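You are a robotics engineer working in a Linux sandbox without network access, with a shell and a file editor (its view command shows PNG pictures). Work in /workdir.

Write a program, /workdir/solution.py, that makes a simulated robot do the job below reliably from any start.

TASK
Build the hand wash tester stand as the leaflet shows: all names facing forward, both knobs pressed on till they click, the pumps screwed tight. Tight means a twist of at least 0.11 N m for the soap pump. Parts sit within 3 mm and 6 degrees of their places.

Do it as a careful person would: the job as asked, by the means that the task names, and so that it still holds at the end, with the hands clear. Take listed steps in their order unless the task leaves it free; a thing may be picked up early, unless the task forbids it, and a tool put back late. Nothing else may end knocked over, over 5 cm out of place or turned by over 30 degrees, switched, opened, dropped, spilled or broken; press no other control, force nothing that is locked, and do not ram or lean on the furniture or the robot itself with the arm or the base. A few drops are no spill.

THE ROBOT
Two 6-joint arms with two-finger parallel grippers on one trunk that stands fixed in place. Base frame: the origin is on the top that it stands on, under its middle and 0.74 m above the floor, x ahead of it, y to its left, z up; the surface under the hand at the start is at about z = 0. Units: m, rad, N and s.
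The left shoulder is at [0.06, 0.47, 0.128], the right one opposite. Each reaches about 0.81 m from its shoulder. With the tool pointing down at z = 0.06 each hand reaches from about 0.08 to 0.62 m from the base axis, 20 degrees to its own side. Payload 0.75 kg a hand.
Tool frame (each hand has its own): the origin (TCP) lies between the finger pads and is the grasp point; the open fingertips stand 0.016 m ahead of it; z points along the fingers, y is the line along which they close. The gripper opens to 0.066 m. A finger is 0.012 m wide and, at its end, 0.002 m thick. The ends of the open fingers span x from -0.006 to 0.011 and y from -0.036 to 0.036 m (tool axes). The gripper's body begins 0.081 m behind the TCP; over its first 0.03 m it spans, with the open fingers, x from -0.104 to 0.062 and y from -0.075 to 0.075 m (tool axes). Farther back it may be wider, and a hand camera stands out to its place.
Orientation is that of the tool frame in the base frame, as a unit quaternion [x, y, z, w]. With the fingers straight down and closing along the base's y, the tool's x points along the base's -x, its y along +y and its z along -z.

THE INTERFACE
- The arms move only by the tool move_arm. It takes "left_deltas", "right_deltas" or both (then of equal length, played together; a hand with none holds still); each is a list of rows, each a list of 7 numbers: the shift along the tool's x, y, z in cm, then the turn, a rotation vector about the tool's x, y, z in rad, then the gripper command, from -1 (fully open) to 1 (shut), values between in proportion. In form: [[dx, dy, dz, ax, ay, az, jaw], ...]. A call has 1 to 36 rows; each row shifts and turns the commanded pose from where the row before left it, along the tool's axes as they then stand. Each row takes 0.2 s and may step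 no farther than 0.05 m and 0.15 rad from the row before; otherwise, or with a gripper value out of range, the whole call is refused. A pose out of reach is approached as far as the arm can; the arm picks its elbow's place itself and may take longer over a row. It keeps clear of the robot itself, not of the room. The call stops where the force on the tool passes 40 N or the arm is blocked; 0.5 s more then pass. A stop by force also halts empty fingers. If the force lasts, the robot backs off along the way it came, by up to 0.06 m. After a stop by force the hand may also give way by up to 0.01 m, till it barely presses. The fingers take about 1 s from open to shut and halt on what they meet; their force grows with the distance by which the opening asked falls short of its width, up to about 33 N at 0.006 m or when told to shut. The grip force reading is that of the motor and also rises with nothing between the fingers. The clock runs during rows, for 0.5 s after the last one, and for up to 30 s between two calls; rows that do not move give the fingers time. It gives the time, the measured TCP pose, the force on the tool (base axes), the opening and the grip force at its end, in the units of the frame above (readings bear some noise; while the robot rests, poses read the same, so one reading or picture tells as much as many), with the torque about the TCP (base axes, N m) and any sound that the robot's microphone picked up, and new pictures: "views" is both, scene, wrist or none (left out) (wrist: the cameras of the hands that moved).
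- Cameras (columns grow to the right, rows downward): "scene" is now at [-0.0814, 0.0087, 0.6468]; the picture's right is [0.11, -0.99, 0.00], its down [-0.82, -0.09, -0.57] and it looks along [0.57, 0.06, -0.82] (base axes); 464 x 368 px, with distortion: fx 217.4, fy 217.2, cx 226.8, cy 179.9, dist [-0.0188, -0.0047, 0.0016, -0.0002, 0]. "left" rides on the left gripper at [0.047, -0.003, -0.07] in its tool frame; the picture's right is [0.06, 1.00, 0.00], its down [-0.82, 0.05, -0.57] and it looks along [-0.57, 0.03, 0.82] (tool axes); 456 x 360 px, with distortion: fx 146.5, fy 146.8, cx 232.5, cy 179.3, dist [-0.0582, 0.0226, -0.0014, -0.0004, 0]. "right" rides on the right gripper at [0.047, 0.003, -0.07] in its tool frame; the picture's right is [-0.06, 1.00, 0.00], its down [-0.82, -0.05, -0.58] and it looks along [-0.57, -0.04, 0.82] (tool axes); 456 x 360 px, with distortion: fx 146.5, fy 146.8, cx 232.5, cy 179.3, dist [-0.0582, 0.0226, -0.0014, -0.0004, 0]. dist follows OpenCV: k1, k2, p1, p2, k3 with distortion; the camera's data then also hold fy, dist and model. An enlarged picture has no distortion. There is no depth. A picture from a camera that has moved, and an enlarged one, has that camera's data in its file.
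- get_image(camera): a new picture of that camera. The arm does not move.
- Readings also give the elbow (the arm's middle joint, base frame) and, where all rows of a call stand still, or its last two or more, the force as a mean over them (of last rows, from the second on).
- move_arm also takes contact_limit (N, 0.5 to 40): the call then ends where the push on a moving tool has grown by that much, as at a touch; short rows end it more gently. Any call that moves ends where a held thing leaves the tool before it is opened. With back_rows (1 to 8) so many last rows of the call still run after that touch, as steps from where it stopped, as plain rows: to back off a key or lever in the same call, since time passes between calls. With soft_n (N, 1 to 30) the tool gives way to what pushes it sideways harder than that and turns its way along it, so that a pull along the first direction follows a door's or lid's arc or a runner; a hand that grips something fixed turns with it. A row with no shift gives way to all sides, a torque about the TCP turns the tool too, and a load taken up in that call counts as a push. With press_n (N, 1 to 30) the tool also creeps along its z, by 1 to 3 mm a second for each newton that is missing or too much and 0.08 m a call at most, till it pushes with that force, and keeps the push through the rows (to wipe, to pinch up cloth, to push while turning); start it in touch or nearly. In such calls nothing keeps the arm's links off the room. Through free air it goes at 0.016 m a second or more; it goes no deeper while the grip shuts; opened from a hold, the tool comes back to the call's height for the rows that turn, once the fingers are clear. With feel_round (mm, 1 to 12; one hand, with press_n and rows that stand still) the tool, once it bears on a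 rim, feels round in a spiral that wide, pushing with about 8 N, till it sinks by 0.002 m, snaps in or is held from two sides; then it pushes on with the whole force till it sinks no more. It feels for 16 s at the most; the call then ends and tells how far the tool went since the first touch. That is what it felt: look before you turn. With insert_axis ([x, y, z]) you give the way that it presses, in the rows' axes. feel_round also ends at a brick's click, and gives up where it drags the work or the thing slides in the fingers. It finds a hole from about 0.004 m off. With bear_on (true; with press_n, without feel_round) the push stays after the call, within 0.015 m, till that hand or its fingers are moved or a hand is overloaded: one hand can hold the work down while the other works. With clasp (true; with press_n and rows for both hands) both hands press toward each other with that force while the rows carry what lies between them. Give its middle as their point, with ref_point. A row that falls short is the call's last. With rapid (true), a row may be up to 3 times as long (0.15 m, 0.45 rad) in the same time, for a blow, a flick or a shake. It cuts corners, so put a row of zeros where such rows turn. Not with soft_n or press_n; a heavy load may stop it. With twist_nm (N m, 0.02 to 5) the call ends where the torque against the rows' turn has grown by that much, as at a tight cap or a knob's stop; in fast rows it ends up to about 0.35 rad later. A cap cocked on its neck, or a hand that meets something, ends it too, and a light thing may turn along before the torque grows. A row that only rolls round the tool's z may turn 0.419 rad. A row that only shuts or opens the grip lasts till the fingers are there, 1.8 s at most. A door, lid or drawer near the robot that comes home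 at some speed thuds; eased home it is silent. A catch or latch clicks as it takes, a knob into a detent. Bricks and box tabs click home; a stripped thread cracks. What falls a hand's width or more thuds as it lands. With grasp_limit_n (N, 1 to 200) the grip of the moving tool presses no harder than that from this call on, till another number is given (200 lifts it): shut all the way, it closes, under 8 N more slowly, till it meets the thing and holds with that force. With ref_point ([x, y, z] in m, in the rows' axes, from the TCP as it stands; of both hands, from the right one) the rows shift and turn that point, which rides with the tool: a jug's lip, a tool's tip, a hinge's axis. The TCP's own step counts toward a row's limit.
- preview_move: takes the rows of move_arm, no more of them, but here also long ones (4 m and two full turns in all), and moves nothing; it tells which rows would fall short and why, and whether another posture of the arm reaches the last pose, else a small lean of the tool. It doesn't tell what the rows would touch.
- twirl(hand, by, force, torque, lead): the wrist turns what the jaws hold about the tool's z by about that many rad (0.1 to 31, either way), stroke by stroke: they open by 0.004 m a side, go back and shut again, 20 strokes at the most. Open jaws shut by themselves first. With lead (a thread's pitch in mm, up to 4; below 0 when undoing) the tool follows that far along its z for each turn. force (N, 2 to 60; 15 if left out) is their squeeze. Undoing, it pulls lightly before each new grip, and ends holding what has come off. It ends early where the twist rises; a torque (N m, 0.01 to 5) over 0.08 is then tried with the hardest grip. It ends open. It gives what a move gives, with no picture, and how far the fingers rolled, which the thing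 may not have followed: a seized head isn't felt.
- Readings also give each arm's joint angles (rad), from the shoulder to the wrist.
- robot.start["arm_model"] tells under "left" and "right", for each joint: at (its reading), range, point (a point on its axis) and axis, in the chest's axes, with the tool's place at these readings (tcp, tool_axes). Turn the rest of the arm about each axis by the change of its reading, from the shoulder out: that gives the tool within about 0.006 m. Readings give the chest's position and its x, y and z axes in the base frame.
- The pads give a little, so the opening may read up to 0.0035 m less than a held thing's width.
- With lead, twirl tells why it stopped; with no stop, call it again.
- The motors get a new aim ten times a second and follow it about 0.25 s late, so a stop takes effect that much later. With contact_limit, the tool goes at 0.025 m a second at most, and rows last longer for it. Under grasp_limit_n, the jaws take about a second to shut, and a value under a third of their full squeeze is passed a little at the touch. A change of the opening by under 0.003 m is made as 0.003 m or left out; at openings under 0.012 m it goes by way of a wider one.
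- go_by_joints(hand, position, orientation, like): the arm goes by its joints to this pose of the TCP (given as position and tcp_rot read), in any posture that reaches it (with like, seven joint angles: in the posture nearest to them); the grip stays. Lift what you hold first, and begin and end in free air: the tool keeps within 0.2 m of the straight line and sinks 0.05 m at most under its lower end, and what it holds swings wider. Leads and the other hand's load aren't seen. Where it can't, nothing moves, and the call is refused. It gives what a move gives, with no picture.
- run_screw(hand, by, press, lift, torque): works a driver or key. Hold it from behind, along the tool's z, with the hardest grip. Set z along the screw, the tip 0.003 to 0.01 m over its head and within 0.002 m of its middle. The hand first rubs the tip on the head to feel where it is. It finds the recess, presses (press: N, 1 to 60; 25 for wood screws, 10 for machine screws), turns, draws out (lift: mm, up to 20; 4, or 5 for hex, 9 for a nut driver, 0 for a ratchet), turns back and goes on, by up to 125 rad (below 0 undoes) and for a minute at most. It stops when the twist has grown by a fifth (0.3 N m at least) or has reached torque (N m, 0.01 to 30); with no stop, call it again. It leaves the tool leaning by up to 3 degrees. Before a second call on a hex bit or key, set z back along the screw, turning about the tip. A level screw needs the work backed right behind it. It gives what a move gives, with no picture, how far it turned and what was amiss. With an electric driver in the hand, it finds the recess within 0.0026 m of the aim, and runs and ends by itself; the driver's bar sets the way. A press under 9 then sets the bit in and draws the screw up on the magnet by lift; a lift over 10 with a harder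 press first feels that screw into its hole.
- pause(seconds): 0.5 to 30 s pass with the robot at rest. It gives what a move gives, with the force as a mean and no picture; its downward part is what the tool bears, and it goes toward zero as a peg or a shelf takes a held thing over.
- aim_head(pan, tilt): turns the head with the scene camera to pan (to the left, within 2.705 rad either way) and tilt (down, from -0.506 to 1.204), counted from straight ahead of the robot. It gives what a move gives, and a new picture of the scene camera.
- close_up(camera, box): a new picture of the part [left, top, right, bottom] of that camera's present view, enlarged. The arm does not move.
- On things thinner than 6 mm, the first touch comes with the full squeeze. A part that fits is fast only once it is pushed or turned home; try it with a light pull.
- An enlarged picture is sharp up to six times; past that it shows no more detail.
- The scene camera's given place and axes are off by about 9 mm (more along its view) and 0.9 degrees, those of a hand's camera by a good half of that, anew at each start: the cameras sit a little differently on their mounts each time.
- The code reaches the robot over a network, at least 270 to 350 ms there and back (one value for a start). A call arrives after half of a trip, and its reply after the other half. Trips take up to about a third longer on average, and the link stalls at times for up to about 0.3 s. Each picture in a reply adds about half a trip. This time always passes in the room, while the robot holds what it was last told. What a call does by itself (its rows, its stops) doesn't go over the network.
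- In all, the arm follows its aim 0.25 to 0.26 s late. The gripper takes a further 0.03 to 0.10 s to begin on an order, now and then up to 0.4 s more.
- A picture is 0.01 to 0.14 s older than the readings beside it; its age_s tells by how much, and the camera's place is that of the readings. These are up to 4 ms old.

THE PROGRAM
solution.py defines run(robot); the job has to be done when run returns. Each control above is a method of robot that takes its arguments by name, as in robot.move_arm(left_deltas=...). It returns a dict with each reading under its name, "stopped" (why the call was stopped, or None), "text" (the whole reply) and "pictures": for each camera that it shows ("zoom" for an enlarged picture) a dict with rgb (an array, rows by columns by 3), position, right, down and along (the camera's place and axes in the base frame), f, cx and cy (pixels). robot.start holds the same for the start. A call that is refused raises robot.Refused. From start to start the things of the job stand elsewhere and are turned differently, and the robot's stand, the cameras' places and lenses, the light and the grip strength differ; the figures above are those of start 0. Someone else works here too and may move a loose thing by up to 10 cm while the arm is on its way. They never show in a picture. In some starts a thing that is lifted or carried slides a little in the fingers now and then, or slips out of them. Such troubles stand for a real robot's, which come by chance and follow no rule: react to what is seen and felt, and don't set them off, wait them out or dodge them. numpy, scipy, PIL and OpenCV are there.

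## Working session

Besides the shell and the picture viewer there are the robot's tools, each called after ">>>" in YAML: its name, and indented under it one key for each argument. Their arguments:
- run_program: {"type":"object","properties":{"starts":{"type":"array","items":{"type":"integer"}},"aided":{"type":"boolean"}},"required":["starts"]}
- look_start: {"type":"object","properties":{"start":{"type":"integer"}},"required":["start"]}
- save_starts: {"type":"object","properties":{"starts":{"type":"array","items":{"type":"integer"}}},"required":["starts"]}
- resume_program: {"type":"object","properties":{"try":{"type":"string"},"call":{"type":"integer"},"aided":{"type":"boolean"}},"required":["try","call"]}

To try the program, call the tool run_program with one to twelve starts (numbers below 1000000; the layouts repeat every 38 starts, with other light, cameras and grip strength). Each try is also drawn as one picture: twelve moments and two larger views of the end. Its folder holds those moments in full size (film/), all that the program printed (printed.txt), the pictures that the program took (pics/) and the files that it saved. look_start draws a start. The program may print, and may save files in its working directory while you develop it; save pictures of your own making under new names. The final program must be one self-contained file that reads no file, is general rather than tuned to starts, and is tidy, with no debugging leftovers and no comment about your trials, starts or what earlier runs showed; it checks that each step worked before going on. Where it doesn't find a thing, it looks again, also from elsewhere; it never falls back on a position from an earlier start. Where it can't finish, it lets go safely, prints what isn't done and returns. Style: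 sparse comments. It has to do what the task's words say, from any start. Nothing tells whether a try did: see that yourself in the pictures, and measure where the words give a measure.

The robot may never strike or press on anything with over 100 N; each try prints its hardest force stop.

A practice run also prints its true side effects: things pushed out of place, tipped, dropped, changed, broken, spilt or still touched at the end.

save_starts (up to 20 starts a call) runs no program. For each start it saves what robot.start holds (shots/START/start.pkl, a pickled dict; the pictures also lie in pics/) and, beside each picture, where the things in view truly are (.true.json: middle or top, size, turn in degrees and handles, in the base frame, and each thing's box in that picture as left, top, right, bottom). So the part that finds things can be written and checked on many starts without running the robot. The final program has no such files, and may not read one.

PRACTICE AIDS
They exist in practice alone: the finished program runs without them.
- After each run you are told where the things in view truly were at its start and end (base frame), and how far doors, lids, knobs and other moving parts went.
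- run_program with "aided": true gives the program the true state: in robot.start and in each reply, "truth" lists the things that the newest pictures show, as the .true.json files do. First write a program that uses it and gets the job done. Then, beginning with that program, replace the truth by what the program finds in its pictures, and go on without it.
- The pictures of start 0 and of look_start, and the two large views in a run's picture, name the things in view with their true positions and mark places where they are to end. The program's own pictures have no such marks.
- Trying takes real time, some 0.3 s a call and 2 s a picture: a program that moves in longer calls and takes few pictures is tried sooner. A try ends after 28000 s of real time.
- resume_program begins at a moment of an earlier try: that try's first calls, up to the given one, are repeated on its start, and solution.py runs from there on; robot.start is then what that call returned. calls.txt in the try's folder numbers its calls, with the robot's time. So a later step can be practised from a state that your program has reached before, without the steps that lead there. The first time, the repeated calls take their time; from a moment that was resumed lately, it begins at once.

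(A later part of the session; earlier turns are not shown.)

```bash
cd /workdir; cat src/00_head.py src/10_shapes.py src/20_vision.py
```

```text
"""Builds the hand wash tester stand: bottles, tiles, bar, knobs, pumps."""
import itertools
from contextlib import suppress
from copy import copy
from functools import cached_property, lru_cache

import cv2
import numpy as np
from scipy import ndimage
from scipy.optimize import least_squares
from scipy.spatial import ConvexHull
from scipy.spatial.transform import Rotation

MM = 0.001
DEG = np.pi / 180
X, Y, Z = np.eye(3)
norm = np.linalg.norm
inv = np.linalg.inv


class Failed(Exception):
    """A step did not work out."""


class Lost(Failed):
    def __init__(self, thing):
        super().__init__(f"the {thing.name} isn't where it was")
        thing.pose, thing.placed = None, False


# ---------------------------------------------------------------- geometry

def turn(rotvec):
    return Rotation.from_rotvec(np.reshape(rotvec, (-1, 3))).as_matrix().reshape(np.shape(rotvec) + (3,))


def rotvec(R):
    return Rotation.from_matrix(R.reshape(-1, 3, 3)).as_rotvec().reshape(R.shape[:-1])


def frame(R=np.eye(3), p=(0, 0, 0)):
    R, p = np.asarray(R), np.asarray(p, float)
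    M = np.zeros(np.broadcast_shapes(R.shape[:-2], p.shape[:-1]) + (4, 4))
    M[..., :3, :3], M[..., :3, 3], M[..., 3, 3] = R, p, 1
    return M


def shift(p):
    return frame(p=p)


def spin(axis, angle):
    return frame(turn(np.multiply.outer(angle, axis)))


def carry(M, points):
    return np.asarray(points) @ np.swapaxes(M[..., :3, :3], -1, -2) + (
        M[..., None, :3, 3] if np.ndim(points) > 1 else M[..., :3, 3])


def nudge(M, twist, pivot):
    """M shifted by twist[:3] and turned by twist[3:] about a point, in the outer axes."""
    R = turn(twist[..., 3:])
    return frame(R, twist[..., :3] + pivot - R @ pivot) @ M


def offset(A, B, pivot):
    """The twist that nudges A to B."""
    D = B @ inv(A)
    return np.concatenate([carry(D, pivot) - pivot, rotvec(D[..., :3, :3])], -1)


def unit(v):
    return v / np.maximum(norm(v, axis=-1, keepdims=True), 1e-12)


def wrap(angle):
    return (angle + np.pi) % (2 * np.pi) - np.pi


def heading(v):
    return np.arctan2(v[..., 1], v[..., 0])


def between(a, b):
    return np.arccos(np.clip(np.sum(unit(a) * unit(b), -1), -1, 1))


def circle(n):
    return np.arange(n) * 2 * np.pi / n


def levelled(M):
    """The nearest pose that stands flat on the table."""
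    return shift(M[:3, 3] * [1, 1, 0]) @ spin(Z, np.arctan2(M[1, 0] - M[0, 1], M[0, 0] + M[1, 1]))


# ---------------------------------------------------------------- shapes of the parts

class Solid:
    """A convex body."""

    def __init__(self, corners):
        self.corners = np.asarray(corners, float)
        self.planes = np.unique(ConvexHull(self.corners).equations.round(6), axis=0)
        self.centre = self.corners.mean(0)
        self.radius = norm(self.corners - self.centre, axis=1).max()

    def gap(self, points):
        """About how far the points lie outside."""
        normals = self.planes[:, :3]
        heights = points @ normals.T + self.planes[:, 3]
        first = heights.max(1)
        second = (heights - first[:, None] * normals[heights.argmax(1)] @ normals.T).max(1)
        return np.where(first > 0, np.hypot(first, second), first)

    def hides(self, points, eye, grown=0.0):
        start = points @ self.planes[:, :3].T + self.planes[:, 3] - grown
        slope = (eye - points) @ self.planes[:, :3].T + 1e-12
        t = -start / slope
        return np.where(slope < 0, t, 0).max(1) < np.minimum(np.where(slope > 0, t, 1).min(1), 1)


def block(low, high):
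    return Solid(list(itertools.product(*zip(low, high))))


class Shape:
    """Solids and sampled edges of a thing. Sizes are given in mm."""

    def __init__(self, step):
        self.step = step
        self.solids = []
        self.points, self.along, self.face_a, self.face_b = (np.zeros((0, 3)) for _ in range(4))
        self.radius, self.hollow, self.owner = np.zeros(0), np.zeros(0, bool), np.zeros(0, int)

    def add(self, points, along, face_a, face_b, radius=0.0, hollow=False):
        n = len(points)
        self.points = np.vstack([self.points, points * MM])
        self.along = np.vstack([self.along, np.broadcast_to(along, (n, 3))])
        self.face_a = np.vstack([self.face_a, np.broadcast_to(face_a, (n, 3))])
        self.face_b = np.vstack([self.face_b, np.broadcast_to(face_b, (n, 3))])
        self.radius = np.append(self.radius, np.broadcast_to(radius * MM, n))
        self.hollow = np.append(self.hollow, np.broadcast_to(hollow, n))
        self.owner = np.append(self.owner, np.full(n, len(self.solids) - 1))

    def spread(self, length):
        n = max(3, round(length / self.step))
        return (np.arange(n) + 0.75) / (n + 0.5)

    def line(self, a, b, face_a, face_b, radius=0.0):
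        self.add(a + np.outer(self.spread(norm(b - a)), b - a), unit(b - a), face_a, face_b, radius)

    def ring(self, centre, r, up, out=1, radius=0.0):
        n = max(12, round(2 * np.pi * r / self.step))
        radial = spin(Z, circle(n))[:, :3, 0]
        self.add(centre + radial * (r - radius) - up * radius * Z, np.cross(Z, radial), up * Z, out * radial, radius, out < 0)
        return self

    def box(self, low, high, radius=0.0):
        low, high = np.array(low, float), np.array(high, float)
        self.solids.append(block(low * MM, high * MM))
        mid, half = (low + high) / 2, (high - low) / 2 - radius
        for t, a, b in ((X, Y, Z), (Y, Z, X), (Z, X, Y)):
            for i, j in itertools.product((-1, 1), repeat=2):
                corner = mid + (i * a + j * b) * half
                self.line(corner - t * half, corner + t * half, i * a, j * b, radius)
        return self

    def drum(self, r, z0, z1, r1=None, at=(0, 0), rims=(-1, 1), sides=True, radius=0.0):
        r1 = r if r1 is None else r1
        radial = spin(Z, circle(12))[:, :3, 0]
        foot, top = np.array([*at, z0], float), np.array([*at, z1], float)
        self.solids.append(Solid(np.vstack([foot + radial * r, top + radial * r1]) * MM))
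        for up in rims:
            self.ring(top if up > 0 else foot, r1 if up > 0 else r, up, radius=radius)
        s = self.spread(z1 - z0)
        for side in (-1, 1) if sides else ():
            self.add(foot + np.outer(s, top - foot), side * Z, 0 * Z, 0 * Z, r + s * (r1 - r))
        return self

    def recess(self, centre, length, width):
        half = np.array([length, width, 0]) / 2
        for t, out in ((X, Y), (X, -Y), (Y, X), (Y, -X)):
            mid = centre + out * half
            self.line(mid - t * half, mid + t * half, Z, -Z - 0.01 * out)

    def join(self, other, pose):
        R = pose[:3, :3].T
        self.add(carry(pose, other.points) / MM, other.along @ R, other.face_a @ R, other.face_b @ R,
                 other.radius / MM, other.hollow)
        self.owner[-len(other.owner):] = other.owner + len(self.solids)
        self.solids += [Solid(carry(pose, solid.corners)) for solid in other.solids]
        return self

    @property
    def corners(self):
        return np.vstack([solid.corners for solid in self.solids])

    def seen_from(self, eye):
        """Visible edge samples: indices, places, outward directions, and which lie on an outline."""
        sight = unit(eye - self.points)
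        a, b = np.sum(sight * self.face_a, 1), np.sum(sight * self.face_b, 1)
        ridge = self.face_a + self.face_b
        flank = ~ridge.any(1)
        out = unit(np.cross(self.along, sight))
        out[np.sum(out * ridge, 1) < 0] *= -1
        outline = np.where(flank, np.abs(np.sum(sight * self.along, 1)) < 0.97, (a > 0) != (b > 0))
        crease = (a > 0.25) & (b > 0.25)
        points = self.points + self.radius[:, None] * np.where(outline[:, None], out, unit(ridge))
        shown = outline & (~self.hollow | (a > 0)) | crease
        probe = points + 0.4 * MM * np.where(outline[:, None], out, sight)
        for k, solid in enumerate(self.solids):
            rest = np.flatnonzero(shown & (self.owner != k))
            shown[rest] &= ~solid.hides(probe[rest] + sight[rest] * MM, eye, -0.1 * MM)
            outline[rest] &= ~solid.hides(probe[rest], probe[rest] - sight[rest])
        index = np.flatnonzero(shown)
        return index, points[index], out[index], outline[index]


COLOURS = ("pink", "yellow", "green", "purple")
POCKET_X = (-90, -30, 30, 90)
POST_X = (-136, 136)
ROW_Y, SLOT_Y = 15.8, -35.1
BASE_TOP, POCKET_FLOOR, SLOT_FLOOR, BAR_Z, PIN_TOP, THREAD_TOP = 28, 8, 16, 78.5, 97, 97.7
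SHOULDER, NECK_TOP, BAR_THICKNESS, REST_TOP, HOLDER_TOP = 70, 94, 7, 12, 73.5


def base_shape():
    shape = Shape(5).box((-152, -50, 0), (152, 50, BASE_TOP))
    for x in POCKET_X:
        shape.recess(np.array([x, ROW_Y, BASE_TOP - 0.5]), 43.7, 43.7)
        shape.recess(np.array([x, SLOT_Y, BASE_TOP - 0.5]), 45.7, 13.7)
    for x in POST_X:
        shape.drum(6, BASE_TOP, BAR_Z, at=(x, ROW_Y), rims=(), sides=False)
        shape.drum(3, BAR_Z, PIN_TOP, at=(x, ROW_Y), rims=(), sides=False)
    return shape


def bottle_shape():
    shape = Shape(2.5).box((-21, -21, 0), (21, 21, SHOULDER), 2.7).drum(11, SHOULDER, 90.2, rims=(1,))
    return shape.drum(11, 90.2, NECK_TOP, 9.9, rims=(1,), sides=False).ring(NECK_TOP * Z, 9, 1, -1)


def tile_shape():
    return Shape(2).box((-22, -6, 0), (22, 6, 30), 1.5)


def bar_shape():
    shape = Shape(3).box((-150, -20, 0), (150, 20, BAR_THICKNESS))
    for x in POCKET_X + POST_X:
        shape.ring(np.array([x, 0, BAR_THICKNESS]), 12.3 if x in POCKET_X else 3.5, 1, -1)
    return shape


def rest_shape():
    shape = Shape(4).box((-53, -6, 0), (53, 6, 8))
    return shape.box((-65, -33, 0), (-53, 33, REST_TOP)).box((53, -33, 0), (65, 33, REST_TOP))


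def knob_shape():
    return Shape(1.5).drum(10, 0, 15).drum(10, 15, 18, 7, rims=(1,), sides=False)


@lru_cache(None)
def pump_shape(nozzle=None):
    """A pump from its collar's lower rim, with the nozzle turned by so many rad from the front."""
    shape = Shape(1.8).drum(15, 0, 17, radius=0.8).ring(0 * Z, 12, -1, -1)
    shape.drum(4.5, 17, 29, rims=()).drum(11, 29, 41.3, radius=2.4).drum(5.5, -13, 0, rims=()).drum(2.2, -22, -13, 5.5, rims=())
    shape.join(Shape(4).drum(2, -62.5, -22, rims=()).drum(0.9, -66, -62.5, 2, rims=(-1,), sides=False), np.eye(4))
    if nozzle is not None:
        shape.join(Shape(1.5).box((-4, -26, 33.5), (4, -9, 40.5), 1.5), spin(Z, nozzle))
    return shape


def holder_shape():
    return Shape(4).box((-55.5, -55.5, 0), (55.5, 55.5, HOLDER_TOP))


def leaflet_shape():
    shape = Shape(8).join(Shape(8).box((0, -212.5, 0), (2, 212.5, 303)), spin(Y, 30.3 * DEG))
    shape.solids.append(Solid([(x, y, z) for y in (-0.2, 0.2) for x, z in ((0.01, 0), (0.15, 0.24), (0.23, 0))]))
    return shape


def finger_shape(side):
    """A finger, from its tip's inner face. Only the edges that the hand's camera sees are sampled."""
    shape, mirror, facing = Shape(2), np.array([1, side, 1]), unit(np.array([47, 0, -80.0]))
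    for a, b, out in (((9.05, -0.4, 15.9), (16.25, 15.5, -20), X + side * Y),
                      ((-1.2, -0.2, 15.9), (-15.7, 3.4, -30), -side * Y),
                      ((9.05, -0.1, 15.9), (-1.2, -0.2, 15.9), -side * Y)):
        shape.line(a * mirror, b * mirror, facing, 0.01 * out - facing)
    for sections in (((16, -1.2, 9, 0, 0.5), (-40, -19, 20.3, 4, 24.5)),
                     ((-38, -19, 20, 4, 24), (-52, -27, 30, 5, 29), (-76, -25, 25, 7, 29))):
        shape.solids.append(Solid([np.array([x, y, z]) * mirror * MM for z, x0, x1, y0, y1 in sections
                                   for x in (x0, x1) for y in (y0, y1)]))
    return shape


FINGERS = {side: finger_shape(side) for side in (-1, 1)}


# ---------------------------------------------------------------- fitting shapes to pictures

HUES = {"wood": (31, 10), "yellow": (50, 8), "green": (141, 30), "purple": (263, 22), "pink": (340, 17)}
REVERSED = {"white": 0.6, "metal": 1}  # worth of an outline where the thing is darker than its ground


def balanced(rgb):
    """The picture scaled so that the grey table top comes out near 1 in each channel."""
    image = rgb.astype(np.float32)
    smooth = cv2.blur(image, (5, 5))[::3, ::3].reshape(-1, 3) + 1
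    level = smooth.mean(1)
    cast = smooth / level[:, None]
    grey = (level > 45) & (np.abs(cast[:, 1] - 1.02) < 0.05) & (np.abs(cast[:, 2] - cast[:, 0] - 0.15) < 0.45)
    if grey.sum() < 50:
        return image / 110
    return image / (np.median(cast[grey], 0) * np.median(level[grey])).astype(np.float32)


class View:
    """A picture with its lens, and the best known pose of its camera."""

    def __init__(self, picture):
        self.rgb = balanced(picture["rgb"])
        self.size = np.array(self.rgb.shape[1::-1])
        self.focal = np.array([picture["f"], picture.get("fy", picture["f"])])
        self.centre = np.array([picture["cx"], picture["cy"]]) - 0.5
        self.dist = np.array(picture.get("dist", np.zeros(5)), float)
        axes = np.array([picture["right"], picture["down"], picture["along"]]).T
        self.pose = self.given = frame(turn(rotvec(axes)), picture["position"])
        self.fingers = []
        self.maps = {}
        self.raw = picture  # note(

    @cached_property
    def soft(self):
        return cv2.GaussianBlur(self.rgb, (0, 0), 1.2)

    @cached_property
    def grain(self):
        """The usual strength of an edge that is nothing but noise."""
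        slope = norm(ndimage.gaussian_filter(self.rgb, (1.5, 1, 0), (0, 1, 0)), axis=2)
        return np.percentile(slope[self.soft[..., 1] >= min(0.4, self.soft[..., 1].max())], 35)

    def pixels(self, local):
        depth = np.maximum(local[..., 2], 1e-3)
        x, y = np.clip(local[..., 0] / depth, -4, 4), np.clip(local[..., 1] / depth, -4, 4)
        if self.dist.any():
            k1, k2, p1, p2, _ = self.dist
            r = x * x + y * y
            k = 1 + r * (k1 + k2 * r)
            x, y = x * k + 2 * p1 * x * y + p2 * (r + 2 * x * x), y * k + p1 * (r + 2 * y * y) + 2 * p2 * x * y
        return np.stack([x, y], -1) * self.focal + self.centre

    def project(self, points):
        return self.pixels(carry(inv(self.pose), points))

    def inside(self, uv, margin=2):
        return np.all((uv >= margin) & (uv <= self.size - 1 - margin), -1)

    def tone(self, name):
        """How much each pixel looks like the named material, from 0 to about 1."""
        if name not in self.maps:
            smooth = cv2.GaussianBlur(self.rgb, (0, 0), 0.9)
            hue, saturation, value = cv2.split(cv2.cvtColor(smooth + 0.02, cv2.COLOR_RGB2HSV))
            if name in HUES:
                middle, width = HUES[name]
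                tone = np.exp(-(((hue - middle + 180) % 360 - 180) / width) ** 4)
                tone *= np.clip(saturation / 0.2 - 0.6, 0, 1) * np.clip(value / 0.12 - 0.8, 0, 1)
                if name == "wood":
                    bright = np.percentile(value[tone > 0.5], 80) if (tone > 0.5).any() else 1
                    tone *= np.minimum(value / bright, 1.2)
            elif name == "black":
                tone = np.clip((0.7 - value) / 0.45, 0, 1.3)
            else:
                tone = smooth.min(2) * np.clip(2 - saturation / 0.2, 0, 1)
            self.maps[name] = tone.astype(np.float32)
        return self.maps[name]


def sample(image, uv):
    uv = uv.astype(np.float32)
    return cv2.remap(image, uv[..., 0], uv[..., 1], cv2.INTER_LINEAR, borderMode=cv2.BORDER_REPLICATE)


def hidden(points, eyes, screens):
    """Which lines of sight are cut by one of the (solid, pose) pairs."""
    points, eyes = np.broadcast_arrays(np.atleast_2d(points), eyes)
    rays, cut = unit(eyes - points), np.zeros(len(points), bool)
    for solid, pose in screens:
        to_centre = carry(pose, solid.centre) - points
        near = np.sum(to_centre ** 2, 1) - np.sum(to_centre * rays, 1) ** 2 < (solid.radius + MM) ** 2
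        if near.any():
            cut[near] |= solid.hides(carry(inv(pose), points[near]), carry(inv(pose), eyes[near]), MM)
    return cut


class Guess:
    """A pose that may be off by about `spread` (three shifts, three turns) along `axes`."""

    def __init__(self, pose, spread=(0,) * 6, pivot=None, axes=np.eye(3)):
        self.start = pose
        self.pivot = pose[:3, 3] if pivot is None else pivot
        self.spread = np.kron(np.eye(2), axes) * np.multiply(spread, [MM] * 3 + [DEG] * 3)
        self.u = np.zeros(6)
        self.covariance = self.spread @ self.spread.T

    def at(self, u):
        return nudge(self.start, u @ self.spread.T, self.pivot)

    @property
    def pose(self):
        return self.at(self.u)


class Sight:
    """One shape as one view shows it. `screens` are (solid, pose) pairs that may hide it."""

    def __init__(self, view, shape, tone, thing, camera=None, screens=()):
        self.view, self.shape, self.tone, self.thing = view, shape, view.tone(tone), thing
        self.coloured, self.reversed = tone in COLOURS, REVERSED.get(tone, -1)
        self.camera = camera or Guess(view.pose)
        self.screens = list(screens)
        self.share = self.count = self.cover = 0
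        self.tone_name = tone  # note(

    def pixels(self, points, thing=None, camera=None):
        thing = self.thing.pose if thing is None else thing
        camera = self.camera.pose if camera is None else camera
        return self.view.pixels(carry(inv(camera) @ thing, points))

    def varied(self, points, guess, u):
        pose = guess.at(u)
        return self.pixels(points, pose if guess is self.thing else None, pose if guess is self.camera else None)

    def shows(self, points):
        thing, camera = self.thing.pose, self.camera.pose
        screens = self.screens + [(solid, camera @ pose) for solid, pose in self.view.fingers]
        return (self.view.inside(self.pixels(points)) & (carry(inv(camera) @ thing, points)[:, 2] > 0.01)
                & ~hidden(carry(thing, points), camera[:3, 3], screens))

    def choose(self):
        """Picks the edge samples that should be visible."""
        index, points, out, outline = self.shape.seen_from(carry(inv(self.thing.pose), self.camera.pose[:3, 3]))
        keep = self.shows(points)
        self.cover = keep.sum() / max(len(keep), 1)
        uv = self.pixels(points)
        tangent = self.pixels(points + 0.2 * MM * self.shape.along[index]) - uv
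        if keep.any():  # thin out the edges that look short
            keep &= norm(tangent, axis=1) > index * 0.618 % 1 * 0.8 * np.median(norm(tangent[keep], axis=1))
        self.index, self.points, self.outline = index[keep], points[keep], outline[keep]
        self.uv, self.tangent = uv[keep], unit(tangent[keep])
        self.normal = self.tangent[:, ::-1] * [1, -1]
        outward = np.sum((self.pixels(self.points + MM * out[keep]) - self.uv) * self.normal, 1)
        self.normal[outward < 0] *= -1
        self.scale = np.abs(outward) + 1e-6
        return len(self.index) >= 6

    def contrast(self, uv, blur):
        """How well the outline, placed at uv, parts the shape's material from the rest."""
        tone = cv2.GaussianBlur(self.tone, (0, 0), blur)
        uv, step = uv[:, self.outline], self.normal[self.outline] * (blur + 1)
        rise = sample(tone, uv - step) - sample(tone, uv + step)
        if self.reversed > 0:
            step = step[:, ::-1] * [1, -1]
            rise = 2 * (np.maximum(rise, -self.reversed * rise) - np.abs(sample(tone, uv - step) - sample(tone, uv + step)))
        return np.tanh(rise * self.view.inside(uv) / 0.3).sum(1) / max(self.outline.sum(), 1)

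    def seek(self, guess, grain, draws=1200):
        """Coarse search over one guess; `grain` is the size of the shape's features in mm."""
        rng = np.random.default_rng(0)
        best, width, score = guess.u[None], 1.3, [0]
        for blur in (1, 0.7, 0.5, 0.3):
            if not self.choose() or not self.outline.any():
                return 0
            tries = best[rng.integers(len(best), size=draws)] + rng.normal(0, width, (draws, 6))
            tries[:len(best)] = best
            score = self.contrast(self.varied(self.points, guess, tries), max(0.8, blur * grain * np.median(self.scale)))
            best = tries[np.argsort(0.002 * np.sum(tries ** 2, 1) - score)[:8]]
            guess.u, width, draws = best[0], width * (0.25 if blur == 1 else 0.5), 400
        return max(score)

    def aligned(self, uv):
        """Whether the picture's edges at uv, a row for each sample, run the way that the shape's do."""
        across, along = (norm(sample(self.view.soft, uv + d[:, None]) - sample(self.view.soft, uv - d[:, None]), axis=2)
                         for d in (self.normal, self.tangent))
        return np.clip(2.5 - 4 * along / (across + 0.01), 0, 1)

    def match(self, reach):
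        """Finds the picture's edge within `reach` mm of each sample."""
        if not self.choose():
            self.found, self.weight, self.edges = self.uv, np.zeros(len(self.uv)), np.full((len(self.uv), 1), np.inf)
            return
        span = np.clip(reach * self.scale, 2.5, 30)
        steps = np.arange(-int(span.max()) - 4, int(span.max()) + 5)
        line = self.uv[:, None] + steps[:, None] * self.normal[:, None]
        side = (self.tangent * np.clip(self.scale * self.shape.step / 5, 0.5, 2)[:, None])[:, None]
        colour = sum(sample(self.view.rgb, line + k * side) for k in range(-2, 3)) / 5
        if self.coloured:
            light = colour[:, len(steps) // 2 - 4:len(steps) // 2].mean((1, 2), keepdims=True)
            colour = (colour - 0.9 * self.outline[:, None, None] * colour.mean(2, keepdims=True)) / (0.08 + 0.5 * light)
        tone = sum(sample(self.tone, line + k * side) for k in (-1.5, 0, 1.5)) / 3
        strength = norm(ndimage.gaussian_filter1d(colour, 1.0, axis=1, order=1), axis=2)
        before, here, after = strength[:, 2:-4], strength[:, 3:-3], strength[:, 4:-2]
        inner, outer = tone[:, :-6], tone[:, 6:]
        crease = 2 * np.minimum(inner, outer) - 1 if self.coloured else inner + outer
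        fitting = np.where(self.outline[:, None], (inner - outer) / 0.3, crease).clip(max(self.reversed, 0), 1)
        quality = np.minimum(here / 0.04, 1 + here) * fitting * ((here >= before) & (here > after))
        if self.reversed > 0:
            quality *= self.aligned(line[:, 3:-3]) * (here > 5 * self.view.grain)
        places = steps[3:-3] + np.clip(0.5 * (before - after) / np.minimum(before - 2 * here + after, -1e-9), -0.5, 0.5)
        best = np.arange(len(line)), np.argmax(quality * np.maximum(1 - 0.6 * (places / span[:, None]) ** 2, 0), 1)
        self.found = self.uv + places[best][:, None] * self.normal
        self.weight = np.clip(quality[best] * 1.5 - 0.1, 0, 1) * np.where(self.outline, 1, 0.3)
        self.edges = np.where(quality > np.where(self.outline, 0.14, 0.29)[:, None], places - places[best][:, None], np.inf)

    def misses(self, uv):
        return np.sum((uv - self.found) * self.normal, -1)


def fit(sights, reaches=(3, 2, 1.2, 0.8)):
    """Moves all guesses till the shapes' edges lie on those in the pictures."""
    guesses = list({id(g): g for s in sights for g in (s.thing, s.camera) if g.spread.any()}.values())
    size = 6 * len(guesses)
    for reach in reaches:
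        for sight in sights:
            sight.match(reach)
        for strictness in (1, 0.6, 0.4):
            hessian, slope = np.eye(size), np.concatenate([g.u for g in guesses])
            for sight in sights:
                miss = sight.misses(sight.pixels(sight.points))
                jacobian = np.zeros((size, len(miss)))
                for i, g in enumerate(guesses):
                    if g is sight.thing or g is sight.camera:
                        moved = sight.varied(sight.points, g, g.u + 1e-3 * np.eye(6))
                        jacobian[6 * i:6 * i + 6] = (sight.misses(moved) - miss) / 1e-3
                tolerance = np.maximum(strictness * reach * sight.scale, 0.6)
                weight = sight.weight / (1 + (miss / tolerance) ** 2) ** 2 / (1 + (0.5 * sight.scale) ** 2)
                hessian += (jacobian * weight) @ jacobian.T
                slope += jacobian @ (weight * miss)
            for g, step in zip(guesses, np.linalg.solve(hessian, slope).reshape(-1, 6)):
                g.u = g.u - step
    covariance = inv(hessian)
    for i, g in enumerate(guesses):
        g.covariance = g.spread @ covariance[6 * i:6 * i + 6, 6 * i:6 * i + 6] @ g.spread.T
    for sight in sights:
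        miss = np.abs(sight.misses(sight.pixels(sight.points))[:, None] - sight.edges).min(1)
        sight.good = miss < np.maximum(1.0, 0.6 * sight.scale)
        sight.count = np.sum(sight.good & sight.outline)
        sight.share = sight.count / max(sight.outline.sum(), 1)
        sight.score = (sight.count + sight.good.sum()) / max(sight.outline.sum() + len(miss), 1)


def fit_from_many(sight, tries=16):
    """The best of several fits: from the sight's guess as it stands, then from others within its spread."""
    rng, fits = np.random.default_rng(0), []
    for k in range(tries):
        trial = copy(sight)
        trial.thing = copy(sight.thing)
        if k:
            trial.thing.u = rng.uniform(-1, 1, 6) * min(k - 1, 1 + k / tries)
        fit([trial])
        fits.append(trial)
        if trial.score > 0.86:
            break
    return max(fits, key=lambda trial: trial.score - 0.006 * np.sum(trial.thing.u ** 2))
```

```bash
cd /workdir; cat src/30_arm.py src/35_things.py src/40_room.py src/50_calibration.py
```

```text
# ---------------------------------------------------------------- arms

UPPER, FORE, HAND = np.array([0.06, 0, 0.3]), 0.3, 0.1998
JOINT_LOW = np.array([-2.0, -1.2, 0.4, -2.9, 0.25, -2.97])
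JOINT_HIGH = np.array([2.0, 1.17, 2.85, 2.9, 2.12, 2.97])
FRICTION = np.array([6.3, 11, 8.5, 2, 2.5, 6.5]) * 1e-3
YIELD = np.array([4.5, 4, 4, 10, 9, 15]) * 1e-3
OPEN = 0.066
PADS = 0.003 * X


def beads(a, b, r0, r1, n):
    return np.column_stack([np.linspace(a, b, n), np.linspace(r0, r1, n)]) * MM


FINGER_BALLS = np.vstack([beads((x0, 1, 15), (x1, 4.5, 3), 1.5, 4, 4) for x0, x1 in ((0, -2), (8, 8))]
                         + [beads((x0, 6.5, -4), (x1, 17, -52), 5.5, 15, 6) for x0, x1 in ((-3, -15), (8, 16))])
HAND_BALLS = np.vstack([beads((x, -58, -94), (x, 58, -94), 17, 17, 8) for x in (-12, 12)]
                       + [beads((-19, y, -86), (19, y, -86), 8, 8, 3) for y in (-69, 69)]
                       + [beads((55, 0, -85), (40, 0, -88), 20, 16, 2), beads((0, 0, -120), (0, 0, -200), 40, 48, 3),
                          beads((-50, 0, -128), (-105, 0, -122), 30, 38, 3)])
UPPER_BALLS = np.vstack([beads((0, 0, 150), (0, 0, 300), 24, 24, 4), beads((60, 0, 300), (60, 0, 300), 55, 55, 1)])
FORE_BALLS = beads((0, 0, 60), (0, 0, 250), 38, 42, 4)


def place_balls(M, balls):
    centres = carry(M, balls[:, :3])
    return np.concatenate([centres, np.broadcast_to(balls[:, 3:], centres.shape[:-1] + (1,))], -1)


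def hand_balls(opening):
    finger = FINGER_BALLS + [0, opening / 2, 0, 0]
    return np.vstack([finger, finger * [1, -1, 1, 1], HAND_BALLS])


class Link:
    """The connection to the robot, with its latest readings."""

    def __init__(self, robot):
        self.robot, self.state, self.clicks = robot, robot.start, 0

    def call(self, name, **arguments):
        try:
            reply = getattr(self.robot, name)(**arguments)
        except self.robot.Refused as refusal:
            raise Failed(f"{name} was refused: {refusal}")
        if "left_position" in reply:
            self.state = reply
        self.clicks += any("heard" in line and ("snap" in line or "click" in line) for line in reply["text"].splitlines())
        return reply


class Camera:
    def __init__(self, link, name):
        self.link, self.name = link, name
        self.wide = View(link.robot.start["pictures"][name])
        self.error = np.eye(4)

    def eye(self):
        return self.wide.given @ self.error

    def locate(self, view):
        view.pose = view.given @ self.error
        return view

    def shoot(self, points=None, margin=8):
        """A picture, enlarged so that it just holds the given points."""
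        if points is None:
            return self.locate(View(self.link.call("get_image", camera=self.name)["pictures"][self.name]))
        size = self.wide.size
        local = carry(inv(self.eye()), points)
        uv = np.clip(local[:, :2] / np.maximum(local[:, 2:], 0.005) * self.wide.focal + self.wide.centre, 0, size)
        low, high = uv.min(0) - margin, uv.max(0) + margin
        half = size * np.clip(max((high - low) / size), 1 / 6, 0.98) / 2
        middle = np.clip((low + high) / 2, half, size - half)
        box = np.round([*(middle - half), *(middle + half)]).astype(int).tolist()
        return self.locate(View(self.link.call("close_up", camera=self.name, box=box)["pictures"]["zoom"]))


class Arm(Camera):
    """One arm and its camera. Joint angles and poses are the true ones, as far as calibration knows them."""

    def __init__(self, link, name):
        super().__init__(link, name)
        self.side = 1 if name == "left" else -1
        self.shoulder = np.array([0.06, 0.47 * self.side, 0.128])
        self.zero = np.zeros(6)
        self.mount = self.nominal_mount = inv(self.read_pose()) @ self.wide.given
        self.aim = None
        self.jaw = OPEN
        self.bias = np.zeros(6)
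        self.held = self.grasp = self.origin = None

    def reading(self, key):
        return self.link.state[f"{self.name}_{key}"]

    def read_pose(self):
        return frame(Rotation.from_quat(self.reading("tcp_rot")).as_matrix(), self.reading("position"))

    @property
    def q(self):
        return self.solve(self.read_pose()) + self.zero

    @property
    def pose(self):
        return self.tool(self.q)

    @property
    def opening(self):
        return self.reading("grip_width")

    def links(self, q):
        q = np.moveaxis(q, -1, 0)
        upper = shift(self.shoulder) @ spin(Z, q[0]) @ spin(Y, q[1])
        fore = upper @ shift(UPPER) @ spin(Y, q[2])
        return upper, fore, fore @ shift(FORE * Z) @ spin(Z, q[3]) @ spin(Y, q[4]) @ spin(Z, q[5]) @ shift(HAND * Z)

    def tool(self, q):
        return self.links(q)[2]

    def solve(self, M):
        wrist = M[..., :3, 3] - HAND * M[..., :3, 2] - self.shoulder
        a, crank, d = norm(UPPER), np.arctan2(UPPER[0], UPPER[2]), norm(wrist, axis=-1)
        lean = between(wrist, Z) - np.arccos(np.clip((a * a + d * d - FORE ** 2) / (2 * a * d), -1, 1))
        bend = np.pi - np.arccos(np.clip((a * a + FORE ** 2 - d * d) / (2 * a * FORE), -1, 1))
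        N = spin(Y, -lean - bend) @ spin(Z, -heading(wrist)) @ M
        return np.stack([heading(wrist), lean - crank, bend + crank, np.arctan2(N[..., 1, 2], N[..., 0, 2]),
                         np.arccos(np.clip(N[..., 2, 2], -1, 1)), np.arctan2(N[..., 2, 1], -N[..., 2, 0])], -1)

    @staticmethod
    def leeway(q):
        return np.minimum(q - JOINT_LOW, JOINT_HIGH - q).min(-1)

    def balls(self, q, opening):
        upper, fore, tool = self.links(q)
        return np.concatenate([place_balls(tool, hand_balls(opening)), place_balls(upper, UPPER_BALLS),
                               place_balls(fore, FORE_BALLS)], -2)

    def sag(self, q):
        """How far the weight of the arm turns the shoulder and the elbow past their commands."""
        upper, fore, tool = self.links(q)
        masses = [(0.8, carry(upper, [0.02, 0, 0.2])), (0.73, carry(fore, 0.185 * Z)), (0.66, carry(tool, -0.1 * Z))]
        sag = np.zeros(6)
        for joint, link in ((1, upper), (2, fore)):
            moment = sum(np.cross(at - link[:3, 3], -9.81 * mass * Z) for mass, at in masses[joint - 1:])
            sag[joint] = 0.003 * moment @ link[:3, 1]
        return sag

    def eye(self):
        return self.pose @ self.mount

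    def locate(self, view):
        view.q = self.solve(view.given @ inv(self.nominal_mount)) + self.zero
        view.tool = self.tool(view.q)
        view.pose = view.tool @ self.mount
        view.fingers = [(solid, inv(self.mount) @ shift(side * self.opening / 2 * Y))
                        for side, finger in FINGERS.items() for solid in finger.solids]
        return view

    def take_over(self):
        """Commands the present pose anew, so that the commanded pose is known."""
        self.aim = self.tool(self.q - self.zero - self.sag(self.q))
        self.link.call("go_by_joints", hand=self.name, position=self.aim[:3, 3].tolist(),
                       orientation=Rotation.from_matrix(self.aim[:3, :3]).as_quat().tolist(),
                       like=self.reading("joint angles"))

    def send(self, aims, **options):
        """Plays commanded poses. A stop is a failure, unless the hand is pressing."""
        rows, last = [], self.aim
        for aim in aims:
            step = inv(last) @ aim
            n = int(max(norm(step[:3, 3]) / 0.049, norm(rotvec(step[:3, :3])) / 0.149)) + 1
            for i in range(n):
                part = rotvec(step[:3, :3]) / n
                move = turn(-i * part) @ step[:3, 3] / n
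                last = last @ frame(turn(part), move)
                rows.append(([*np.round([*move * 100, *part], 7).tolist(), float(1 - 2 * self.jaw / OPEN)], last))
        for first in range(0, len(rows), 36):
            chunk = rows[first:first + 36]
            reply = self.link.call("move_arm", **{f"{self.name}_deltas": [row for row, _ in chunk]}, **options)
            self.aim = chunk[-1][1]
            if reply["stopped"]:
                self.aim = self.read_pose()
                if "press_n" not in options:
                    raise Failed(reply["stopped"])
                break
        return reply

    def command(self, q):
        return q - self.zero - self.sag(q) + self.bias

    def follow(self, path, dwell=1, **options):
        """Moves through joint angles, leading each joint by its sag and its friction."""
        last, aims, way = self.q, [], np.zeros(6)
        for q in path:
            way = np.clip(way + (q - last) / 0.002, -1, 1)
            aims.append(self.tool(self.command(q) + way * FRICTION))
            last = q
        return self.send(aims + aims[-1:] * dwell + [self.tool(self.command(last))], **options)

    def straight(self, start, goal, step):
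        """Joint angles along a straight way of the tool."""
        twist = offset(start, goal, start[:3, 3])
        n = int(max(norm(twist[:3]) / step, norm(twist[3:]) / 0.1)) + 1
        path = self.solve(nudge(start, np.outer(np.arange(1, n + 1) / n, twist), start[:3, 3]))
        jump = np.abs(np.diff(np.vstack([self.solve(start), path]), axis=0)).max()
        if self.leeway(path).min() < min(self.leeway(self.solve(start)), 0) - 0.06 or jump > 1:
            raise Failed(f"the {self.name} hand can't go straight there")
        return path

    def glide(self, *goals, step=0.012, start=None, **options):
        stops = [self.pose if start is None else start, *goals]
        return self.follow(np.vstack([self.straight(a, b, step) for a, b in zip(stops, goals)]), **options)

    def learn(self, goal):
        """Takes up what the last free move missed its goal by."""
        self.bias = np.clip(self.bias + 0.8 * (self.solve(goal) - self.q), -0.025, 0.025)

    def press(self, force, angles=(0, 0, 0), axis=Z, **options):
        """Pushes straight down while the tool turns through the angles, then lets the push go."""
        reply = self.send(self.aim @ spin(axis, angles), press_n=force, insert_axis=(-self.pose[2, :3]).tolist(), **options)
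        self.take_over()
        return reply

    def lean(self, force):
        """Brings the force on the resting tool to this vector, by leading each joint as far as it will yield."""
        jacobian = (self.tool(self.q + 1e-4 * np.eye(6))[:, :3, 3] - self.pose[:3, 3]) / 1e-4
        lead = YIELD * (jacobian @ (self.reading("contact_force") - force))
        self.send(self.tool(self.solve(self.aim) + np.outer([0.25, 0.5, 0.75, 1], lead)))

    def grip(self, opening, **options):
        self.jaw = np.clip(opening, 0, OPEN)
        return self.send([self.aim] * 3, **options)


# ---------------------------------------------------------------- the things of the job

class Kind:
    """A sort of thing. Sizes are in mm.

    grain: size of the features that it is found by; sides: how often it repeats in a turn (0: round);
    tilts: the angles that it can rest at; faces: the turns that change nothing but the place of its name;
    name_zone: half width, y, lower and upper end of the name.
    """

    def __init__(self, name, shape, tone, grain, sides, tilts=(0,), faces=(np.eye(4),), name_zone=None):
        self.name, self.shape, self.tone, self.grain, self.sides = name, shape, tone, grain, sides
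        self.faces, self.name_zone = np.array(faces), name_zone
        self.middle = (shape.corners.min(0) + shape.corners.max(0)) / 2
        self.radius = norm(shape.corners - self.middle, axis=1).max()
        self.rests = [self.resting(spin(X, tilt * DEG)) for tilt in tilts]

    def resting(self, attitude):
        return shift(-np.append(carry(attitude, self.middle)[:2], carry(attitude, self.shape.corners)[:, 2].min())) @ attitude

    def handled(self, holds, depth, standoff, entry, hover, balls):
        """It sinks `entry` into its place, from `hover` above, and is held `depth` ahead of the TCP.

        holds: for each height its diameter, or its widths along x and y. Only the first serves to put it in place.
        """
        self.depth, self.standoff, self.entry, self.hover = np.array([depth, standoff, entry, hover]) * MM
        self.holds, self.balls = np.outer(list(holds), Z) * MM, balls
        self.widths, grasps = np.array([np.resize(width, 3) * MM for width in holds.values()]), []
        for hold, width in zip(self.holds, holds.values()):
            lean, side, ahead = map(np.ravel, np.meshgrid(circle(36), circle(4 if np.ndim(width) else 24), (depth, depth + 3.5)))
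            grasps.append(shift((3.5 * X + np.outer(ahead, Z)) * MM) @ spin(Y, np.pi + lean) @ spin(Z, side) @ shift(-hold))
        self.grasps = np.concatenate(grasps)
        return self

    def pinched(self, width, ahead):
        """Adds grasps that close along z, on the rim of the first hold."""
        self.widths[0, 2] = width * MM
        rim = [shift((3.5 * X + ahead * Z) * MM) @ spin(X, way * np.pi / 2) @ spin(Z, circle(24)) for way in (-1, 1)]
        self.grasps = np.concatenate([self.grasps, np.concatenate(rim) @ shift(-self.holds[0])])
        return self

    def hold(self, grasps):
        """Which of the holds lies between the pads."""
        return norm(carry(grasps, self.holds) - self.depth * Z, axis=-1).argmin(-1)

    def width(self, grasps):
        return self.widths[self.hold(grasps), np.abs(grasps[..., 1, :3]).argmax(-1)]


def cage(half_x, half_y, z0, z1, r, n):
    return np.vstack([beads((x, y, z0), (x, y, z1), r, r, n) for x in (-half_x, half_x) for y in {-half_y, half_y}])


BASE = Kind("base", base_shape(), "wood", 6, 1)
HOLDER = Kind("pump holder", holder_shape(), "wood", 6, 4)
LEAFLET = Kind("leaflet", leaflet_shape(), "white", 15, 1)
BAR_REST = Kind("bar rest", rest_shape(), "wood", 4, 2)
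BAR = Kind("bar", bar_shape(), "metal", 4, 2, faces=spin(Z, circle(2))).handled(
    {3.5: (300, 40)}, 10, 55, 17, 40, np.vstack([beads((-144, y, 3.5), (144, y, 3.5), 8, 8, 20) for y in (-13, 13)]))
BAR.rests.insert(0, shift(REST_TOP * MM * Z))
BOTTLE = Kind("bottle", bottle_shape(), None, 5, 4, (0, 90), spin(Z, circle(4)), (13, -21, 38, 62)).handled(
    {56: (42, 42), 84: 22}, 5, 75, 20, 45, np.vstack([cage(12, 12, 11, 60, 13, 5), beads((0, 0, 83), (0, 0, 83), 14, 14, 1)]))
TILE = Kind("tile", tile_shape(), None, 3, 2, (0, 90),
            [flip @ half for flip in (np.eye(4), shift(0.03 * Z) @ spin(Y, np.pi)) for half in spin(Z, circle(2))],
            (11, -6, 15, 22)).handled(
    {24: (44, 12)}, 9, 50, 12, 35, np.vstack([cage(x, 0, 6, 24, 8, 3) for x in (5, 16)]))
KNOB = Kind("knob", knob_shape(), "black", 3, 0, (0, 90, 180)).handled(
    {10: 20}, 10, 50, 12, 35, beads((0, 0, 9), (0, 0, 9), 13, 13, 1))
PUMP = Kind("pump", pump_shape(), "white", 3, 0, (100, 86), spin(Z, circle(4))).handled(
    {8.5: 30, -32: 4, -54: 4}, 8, 60, 5, 85,
    np.vstack([beads((0, 0, -63), (0, 0, -8), 4, 7, 8), beads((0, 0, 8), (0, 0, 33), 17, 26, 2)])).pinched(17, 23.5)
PARTS = (BOTTLE, TILE, BAR, KNOB, PUMP)


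class Thing:
    def __init__(self, kind, colour=None, seat=None):
        self.kind, self.tone, self.name = kind, colour or kind.tone, f"{colour} {kind.name}" if colour else kind.name
        self.seat = seat
        self.pose = self.nozzle = None
        self.rest, self.crooked = kind.rests[0], False
        self.placed = self.done = self.sought = False
        self.failures = self.detours = self.wound = self.quality = 0
        self.evidence = np.zeros(len(kind.faces))

    @property
    def shape(self):
        return self.kind.shape if self.nozzle is None else pump_shape(self.nozzle)

    @property
    def middle(self):
        return carry(self.pose, self.kind.middle)

    @property
    def corners(self):
        return carry(self.pose, self.shape.corners)

    @property
    def front_known(self):
        return not self.kind.name_zone or np.diff(np.sort(self.evidence))[-1] >= 1

    def settled(self):
        """Its pose, put back exactly on what it rests on."""
        turned = frame(levelled(self.pose @ inv(self.rest))[:3, :3]) @ self.rest
        return self.pose if self.crooked or self.placed else shift((self.middle - carry(turned, self.kind.middle)) * [1, 1, 0]) @ turned


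def seat(x, y, z):
    return shift(np.array([x, y, z]) * MM)


def make_things():
    return ([Thing(kind) for kind in (BASE, LEAFLET, HOLDER, BAR_REST)] + [Thing(BAR, seat=seat(0, ROW_Y, BAR_Z))]
            + [Thing(BOTTLE, colour, seat(x, ROW_Y, POCKET_FLOOR)) for colour, x in zip(COLOURS, POCKET_X)]
            + [Thing(TILE, colour, seat(x, SLOT_Y, SLOT_FLOOR)) for colour, x in zip(COLOURS, POCKET_X)]
            + [Thing(KNOB) for _ in POST_X] + [Thing(PUMP) for _ in POCKET_X])


# ---------------------------------------------------------------- keeping clear

WALL_Y, WALL_X, CRUISE = 0.572, 0.745, 0.12
FIXTURES = [
    Shape(9).drum(52, 0, 45).solids[0],
    block((-0.03, -0.03, 0), (0.03, 0.03, 0.8)),
    block((-0.16, -0.07, 0.55), (0.03, 0.07, 0.8)),
    *[Shape(9).drum(105, 0, 80, at=(60, y)).solids[0] for y in (-470, 470)],
    block((0.17, -1.0, 0), (0.52, -0.462, 0.05)),
    block((0.5, -1.0, 0), (0.75, -0.6, 0.3)),
]
UNSEEN = [block((0, -0.45, 0), (0.7, 0.5, 0.11)),
          Solid([(x, y, z) for y in (-0.3, 0.33) for x, z in ((0.49, 0), (0.64, 0.28), (0.75, 0.28), (0.75, 0))])]
TABLE = np.array([(0.02, -0.47), (0.68, 0.52)])


def clearance(balls, obstacles, cap=0.05, floor=True):
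    """The least gap, for each set of balls, to the table, the walls and the obstacles."""
    centres, radii = balls[..., :3], balls[..., 3]
    gaps = np.minimum(WALL_Y - centres[..., 1], WALL_X - centres[..., 0])
    gaps = np.minimum((np.minimum(gaps, centres[..., 2] + 0.003) if floor else gaps) - radii, cap)
    for solid, pose in obstacles:
        corners = carry(pose, solid.corners)
        low, high = corners.min(0), corners.max(0)
        near = centres[..., 2] < high[2] + radii + cap
        for axis in (0, 1):
            near &= np.abs(centres[..., axis] - (low[axis] + high[axis]) / 2) < (high[axis] - low[axis]) / 2 + radii + cap
        if near.any():
            gaps[near] = np.minimum(gaps[near], solid.gap(carry(inv(pose), centres[near])) - radii[near])
    return gaps.min(-1)


def ramp(arm, a, b, pace=1.0):
    """Evenly spaced joint angles from a to b, one for each row of a move."""
    probe = arm.tool(np.linspace(a, b, 9))
    length = norm(np.diff(probe[:, :3, 3], axis=0), axis=1).max() * 8
    angle = norm(rotvec((inv(probe[:-1]) @ probe[1:])[:, :3, :3]), axis=1).max() * 8
    n = int(max(length / 0.04, angle / 0.135, np.abs(b - a).max() / 0.18) / pace) + 1
    return np.linspace(a, b, n + 1)[1:]


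class Room:
    """The robot, the things on its table, and free ways between them."""

    def __init__(self, robot):
        self.link = Link(robot)
        self.head = Camera(self.link, "scene")
        self.arms = [Arm(self.link, "left"), Arm(self.link, "right")]
        self.things, self.unseen = make_things(), UNSEEN
        self.base, self.picture, self.ready = self.things[0], None, False

    def all(self, kind):
        return [thing for thing in self.things if thing.kind is kind]

    def other(self, arm):
        return self.arms[arm is self.arms[0]]

    @property
    def bearer(self):
        return next((arm for arm in self.arms if arm.held), None)

    def put_base(self, pose):
        self.base.pose = pose
        for thing in self.things:
            if thing.placed:
                thing.pose = None if pose is None else pose @ thing.seat

    def screens(self, *ignored):
        return [(solid, thing.pose) for thing in self.things if thing.pose is not None and thing not in ignored
                for solid in thing.shape.solids]

    def obstacles(self, *ignored):
        return [(solid, np.eye(4)) for solid in FIXTURES + self.unseen] + self.screens(*ignored)

    @staticmethod
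    def moving_balls(arm, path):
        balls = arm.balls(path, max(arm.opening, arm.jaw))
        if arm.held:
            balls = np.concatenate([balls, place_balls(arm.tool(path) @ arm.grasp, arm.held.kind.balls)], -2)
        return balls

    def transit_gap(self, arm, path):
        balls, other = self.moving_balls(arm, path), self.other(arm)
        theirs = other.balls(other.q, other.opening)[::2]
        apart = norm(balls[:, ::2, None, :3] - theirs[:, :3], axis=-1) - balls[:, ::2, None, 3] - theirs[:, 3]
        return np.minimum(clearance(balls, self.obstacles(arm.held)), apart.min((1, 2)) - 0.02)

    def route(self, arm, goal, margin):
        start = arm.q
        ends = np.minimum(self.transit_gap(arm, np.array([start, goal])) - 0.003, margin)

        def free(a, b):
            path = ramp(arm, a, b, 0.35)
            along = [np.abs(path - end).max(1) for end in (start, goal)]
            needed = np.minimum(np.minimum(ends[0] + 0.04 * along[0], ends[1] + 0.04 * along[1]), margin)
            return np.all(self.transit_gap(arm, path) >= needed) and tilt(path) < tilt(np.array([start, goal])) + 0.45

        def tilt(path):
            return between((arm.tool(path) @ arm.grasp)[:, :3, 2], Z).max() if arm.held and arm.held.kind is BOTTLE else 0

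        def raised(q):
            lifts = [shift(h * Z + back * unit(arm.shoulder - arm.tool(q)[:3, 3]) * [1, 1, 0])
                     for h, back in ((0.04, 0), (0.08, 0.01), (0.13, 0.04), (0.18, 0.08))]
            ups = arm.solve(np.array(lifts) @ arm.tool(q))
            return [up for up in ups if arm.leeway(up) > 0 and np.abs(up - q).max() < 1.5 and free(q, up)]

        def detour(q):
            height = self.moving_balls(arm, q)[:, 2].min()
            return height + 3 * far * max(CRUISE - height, 0)

        far = norm((arm.tool(start) - arm.tool(goal))[:2, 3]) > 0.06
        firsts, lasts = [start] + raised(start), [goal] + raised(goal)
        for first, last in sorted(itertools.product(firsts, lasts), key=lambda pair: sum(map(detour, pair))):
            if free(first, last):
                return [first, last, goal]
        rng = np.random.default_rng(0)
        for width in np.linspace(0.1, 0.8, 250):
            first, last = firsts[rng.integers(len(firsts))], lasts[rng.integers(len(lasts))]
            via = first + (last - first) * rng.uniform(0, 1, 6) + rng.normal(0, width, 6) * [0.5, 0.5, 0.7, 1, 1, 1]
            if arm.leeway(via) > 0 and free(first, via) and free(via, last):
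                return [first, via, last, goal]
        raise Failed(f"no free way for the {arm.name} arm")

    def travel(self, arm, pose, margin=0.02):
        stops = [arm.q] + self.route(arm, arm.solve(pose), margin)
        path = np.vstack([ramp(arm, a, b) for a, b in zip(stops, stops[1:]) if (a != b).any()] + stops[-1:])[:-1]
        if len(path) > 2:
            path = np.vstack([path[:-1], path[-1] + np.outer([0.4, 0.1, 0], path[-2] - path[-1])])
        arm.follow(path)

    def park(self, *arms):
        for arm in arms or self.arms:
            pose = arm.origin if arm.held else shift((0.36, 0.43 * arm.side, 0.29)) @ spin(Y, np.pi)
            if np.abs(arm.q - arm.solve(pose)).max() > 0.15:
                self.travel(arm, pose)


# ---------------------------------------------------------------- calibration

def whitener(covariance, floor):
    return np.linalg.cholesky(inv(covariance + np.diag(np.repeat(floor, 3) ** 2))).T


def finger_sights(view, opening, mount):
    view.fingers = []
    return [Sight(view, shape, "black", Guess(shift(side * opening / 2 * Y)), mount) for side, shape in FINGERS.items()]


def find_mount(arm, views):
    """Where the camera sits on the hand, from the open fingers in its pictures."""
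    mount = Guess(arm.nominal_mount, (6, 6, 6, 0.5, 0.5, 0.5))
    sights = [sight for view in views for sight in finger_sights(view, arm.opening, mount)]
    best, width = np.zeros((1, 6)), 1.2
    rng = np.random.default_rng(0)
    for blur in (6, 4, 2.5, 1.5):
        tries = best[rng.integers(len(best), size=500)] + rng.normal(0, width, (500, 6)) * [1, 1, 1, 0, 0, 0]
        score = sum(s.contrast(s.varied(s.points, mount, tries), blur) for s in sights[:6] if s.choose())
        best, width = tries[np.argsort(-score)[:6]], width * 0.4
        mount.u = best[0]
    fit(sights)
    return mount


def viewpoints(target, distances, count, tilt=1.1, seed=0):
    """Random tool poses whose camera has the target in clear view, beside the fingers."""
    rng = np.random.default_rng(seed)
    lean, roll = rng.uniform(-np.pi, np.pi, (2, count))
    poses = spin(Z, lean) @ spin(Y, np.pi - rng.uniform(0, tilt, count)) @ spin(Z, roll)
    ahead = np.outer(rng.uniform(*distances, count), unit(np.array([-0.12, 0, 1]))) + [0.047, 0, -0.07]
    return shift(target) @ poses @ shift(-ahead)


def calibration_poses(room, arm, target, count):
    poses = viewpoints(target, (0.22, 0.42), 4000)
    q = arm.solve(poses)
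    q = q[(arm.leeway(q) > 0.2) & (poses[:, 2, 3] > 0.19) & (np.abs(q[:, 3]) < 1.6)]
    q = q[room.transit_gap(arm, q) > 0.04]
    chosen = [arm.q]
    for _ in range(count):
        apart = norm((q[:, None] - np.array(chosen)) * [2, 2, 1.5, 1, 1.5, 0.5], axis=2).min(1)
        chosen.append(q[np.argmax(apart)])
    return arm.tool(np.array(sorted(chosen[1:], key=lambda q: q[3] + q[5])))


def adjust(room, base, records, mounts):
    """Solves for the joints' zeros, the cameras' places and the base's pose. Returns each record's misfit."""
    per_arm = np.concatenate([np.array([1, 1, 1, 3, 3, 5]) * DEG, np.repeat([6 * MM, 0.5 * DEG], 3)])
    spread = np.concatenate([per_arm, per_arm, np.array([6, 6, 10]) * MM, np.full(3, 0.7 * DEG),
                             np.array([20, 20, 0.2]) * MM, np.array([0.05, 0.05, 3]) * DEG])
    start = base.pose

    def apply(u):
        x = (u * spread).reshape(-1, 6)
        for arm, zero, twist in zip(room.arms, x[0:4:2], x[1:4:2]):
            arm.zero, arm.mount = zero, nudge(arm.nominal_mount, twist, arm.nominal_mount[:3, 3])
        room.head.error = nudge(np.eye(4), x[4], np.zeros(3))
        base.pose = nudge(start, x[5], start[:3, 3])

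    def misfits(u):
        apply(u)
        rows = [weight @ offset(seen.pose, then @ inv(base.pose) @ camera.locate(view).pose, seen.pivot)
                for camera, view, then, seen, weight in records]
        rows += [whitener(seen.covariance, (0.4 * MM, 0.1 * DEG)) @ offset(seen.pose, arm.mount, seen.pivot)
                 for arm, seen in mounts.items()]
        return np.concatenate(rows + [u])

    result = least_squares(misfits, least_squares(misfits, np.zeros(36), max_nfev=6).x, loss="soft_l1", f_scale=2, max_nfev=12)
    return norm(misfits(result.x)[:6 * len(records)].reshape(-1, 6), axis=1)


def base_record(room, base, camera, view, spread):
    """Measures a camera's pose against the base."""
    rough = Guess(view.pose, spread)
    sight = Sight(view, base.shape, "wood", Guess(base.pose), rough, room.screens(base))
    sight.seek(rough, 6, 3000)
    fit([sight], (5, 3))
    sight.camera = seen = Guess(rough.pose, (30, 30, 30, 10, 10, 10), base.pose[:3, 3])
    fit([sight])
    if sight.share < 0.75 or sight.count < 80:
        return []
    return [(camera, view, base.pose, seen, whitener(0.2 * seen.covariance, (0.25 * MM, 0.08 * DEG)))]


def calibrate(room, base):
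    """Looks at the base from many sides and fits the arms' errors. False if the pictures don't agree."""
    corners = carry(base.pose, base.shape.corners)
    records, mounts = base_record(room, base, room.head, room.head.shoot(corners), (3, 3, 3, 0.2, 0.2, 0.2)), {}
    for arm in room.arms:
        views, nominal = [], []
        for pose in calibration_poses(room, arm, base.pose[:3, 3], 9):
            room.travel(arm, pose, 0.035)
            views.append(arm.shoot())
            nominal.append(offset(arm.nominal_mount, inv(arm.read_pose()) @ views[-1].given, np.zeros(3)))
        room.park(arm)
        arm.nominal_mount = nudge(arm.nominal_mount, np.mean(nominal, 0), np.zeros(3))
        mounts[arm] = find_mount(arm, views)
        arm.mount = mounts[arm].pose
        for view in views:
            records += base_record(room, base, arm, arm.locate(view), (10, 10, 10, 3, 3, 4))
    good = [record for record, misfit in zip(records, adjust(room, base, records, mounts)) if misfit < 7]
    if min(sum(record[0] is arm for record in good) for arm in room.arms) < 7:
        return False
    misfit = adjust(room, base, good, mounts)
    note("calibrated", len(records), misfit.round(1), [(a.zero / DEG, offset(a.nominal_mount, a.mount, a.mount[:3, 3]) / U6) for a in room.arms])
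    return True
```

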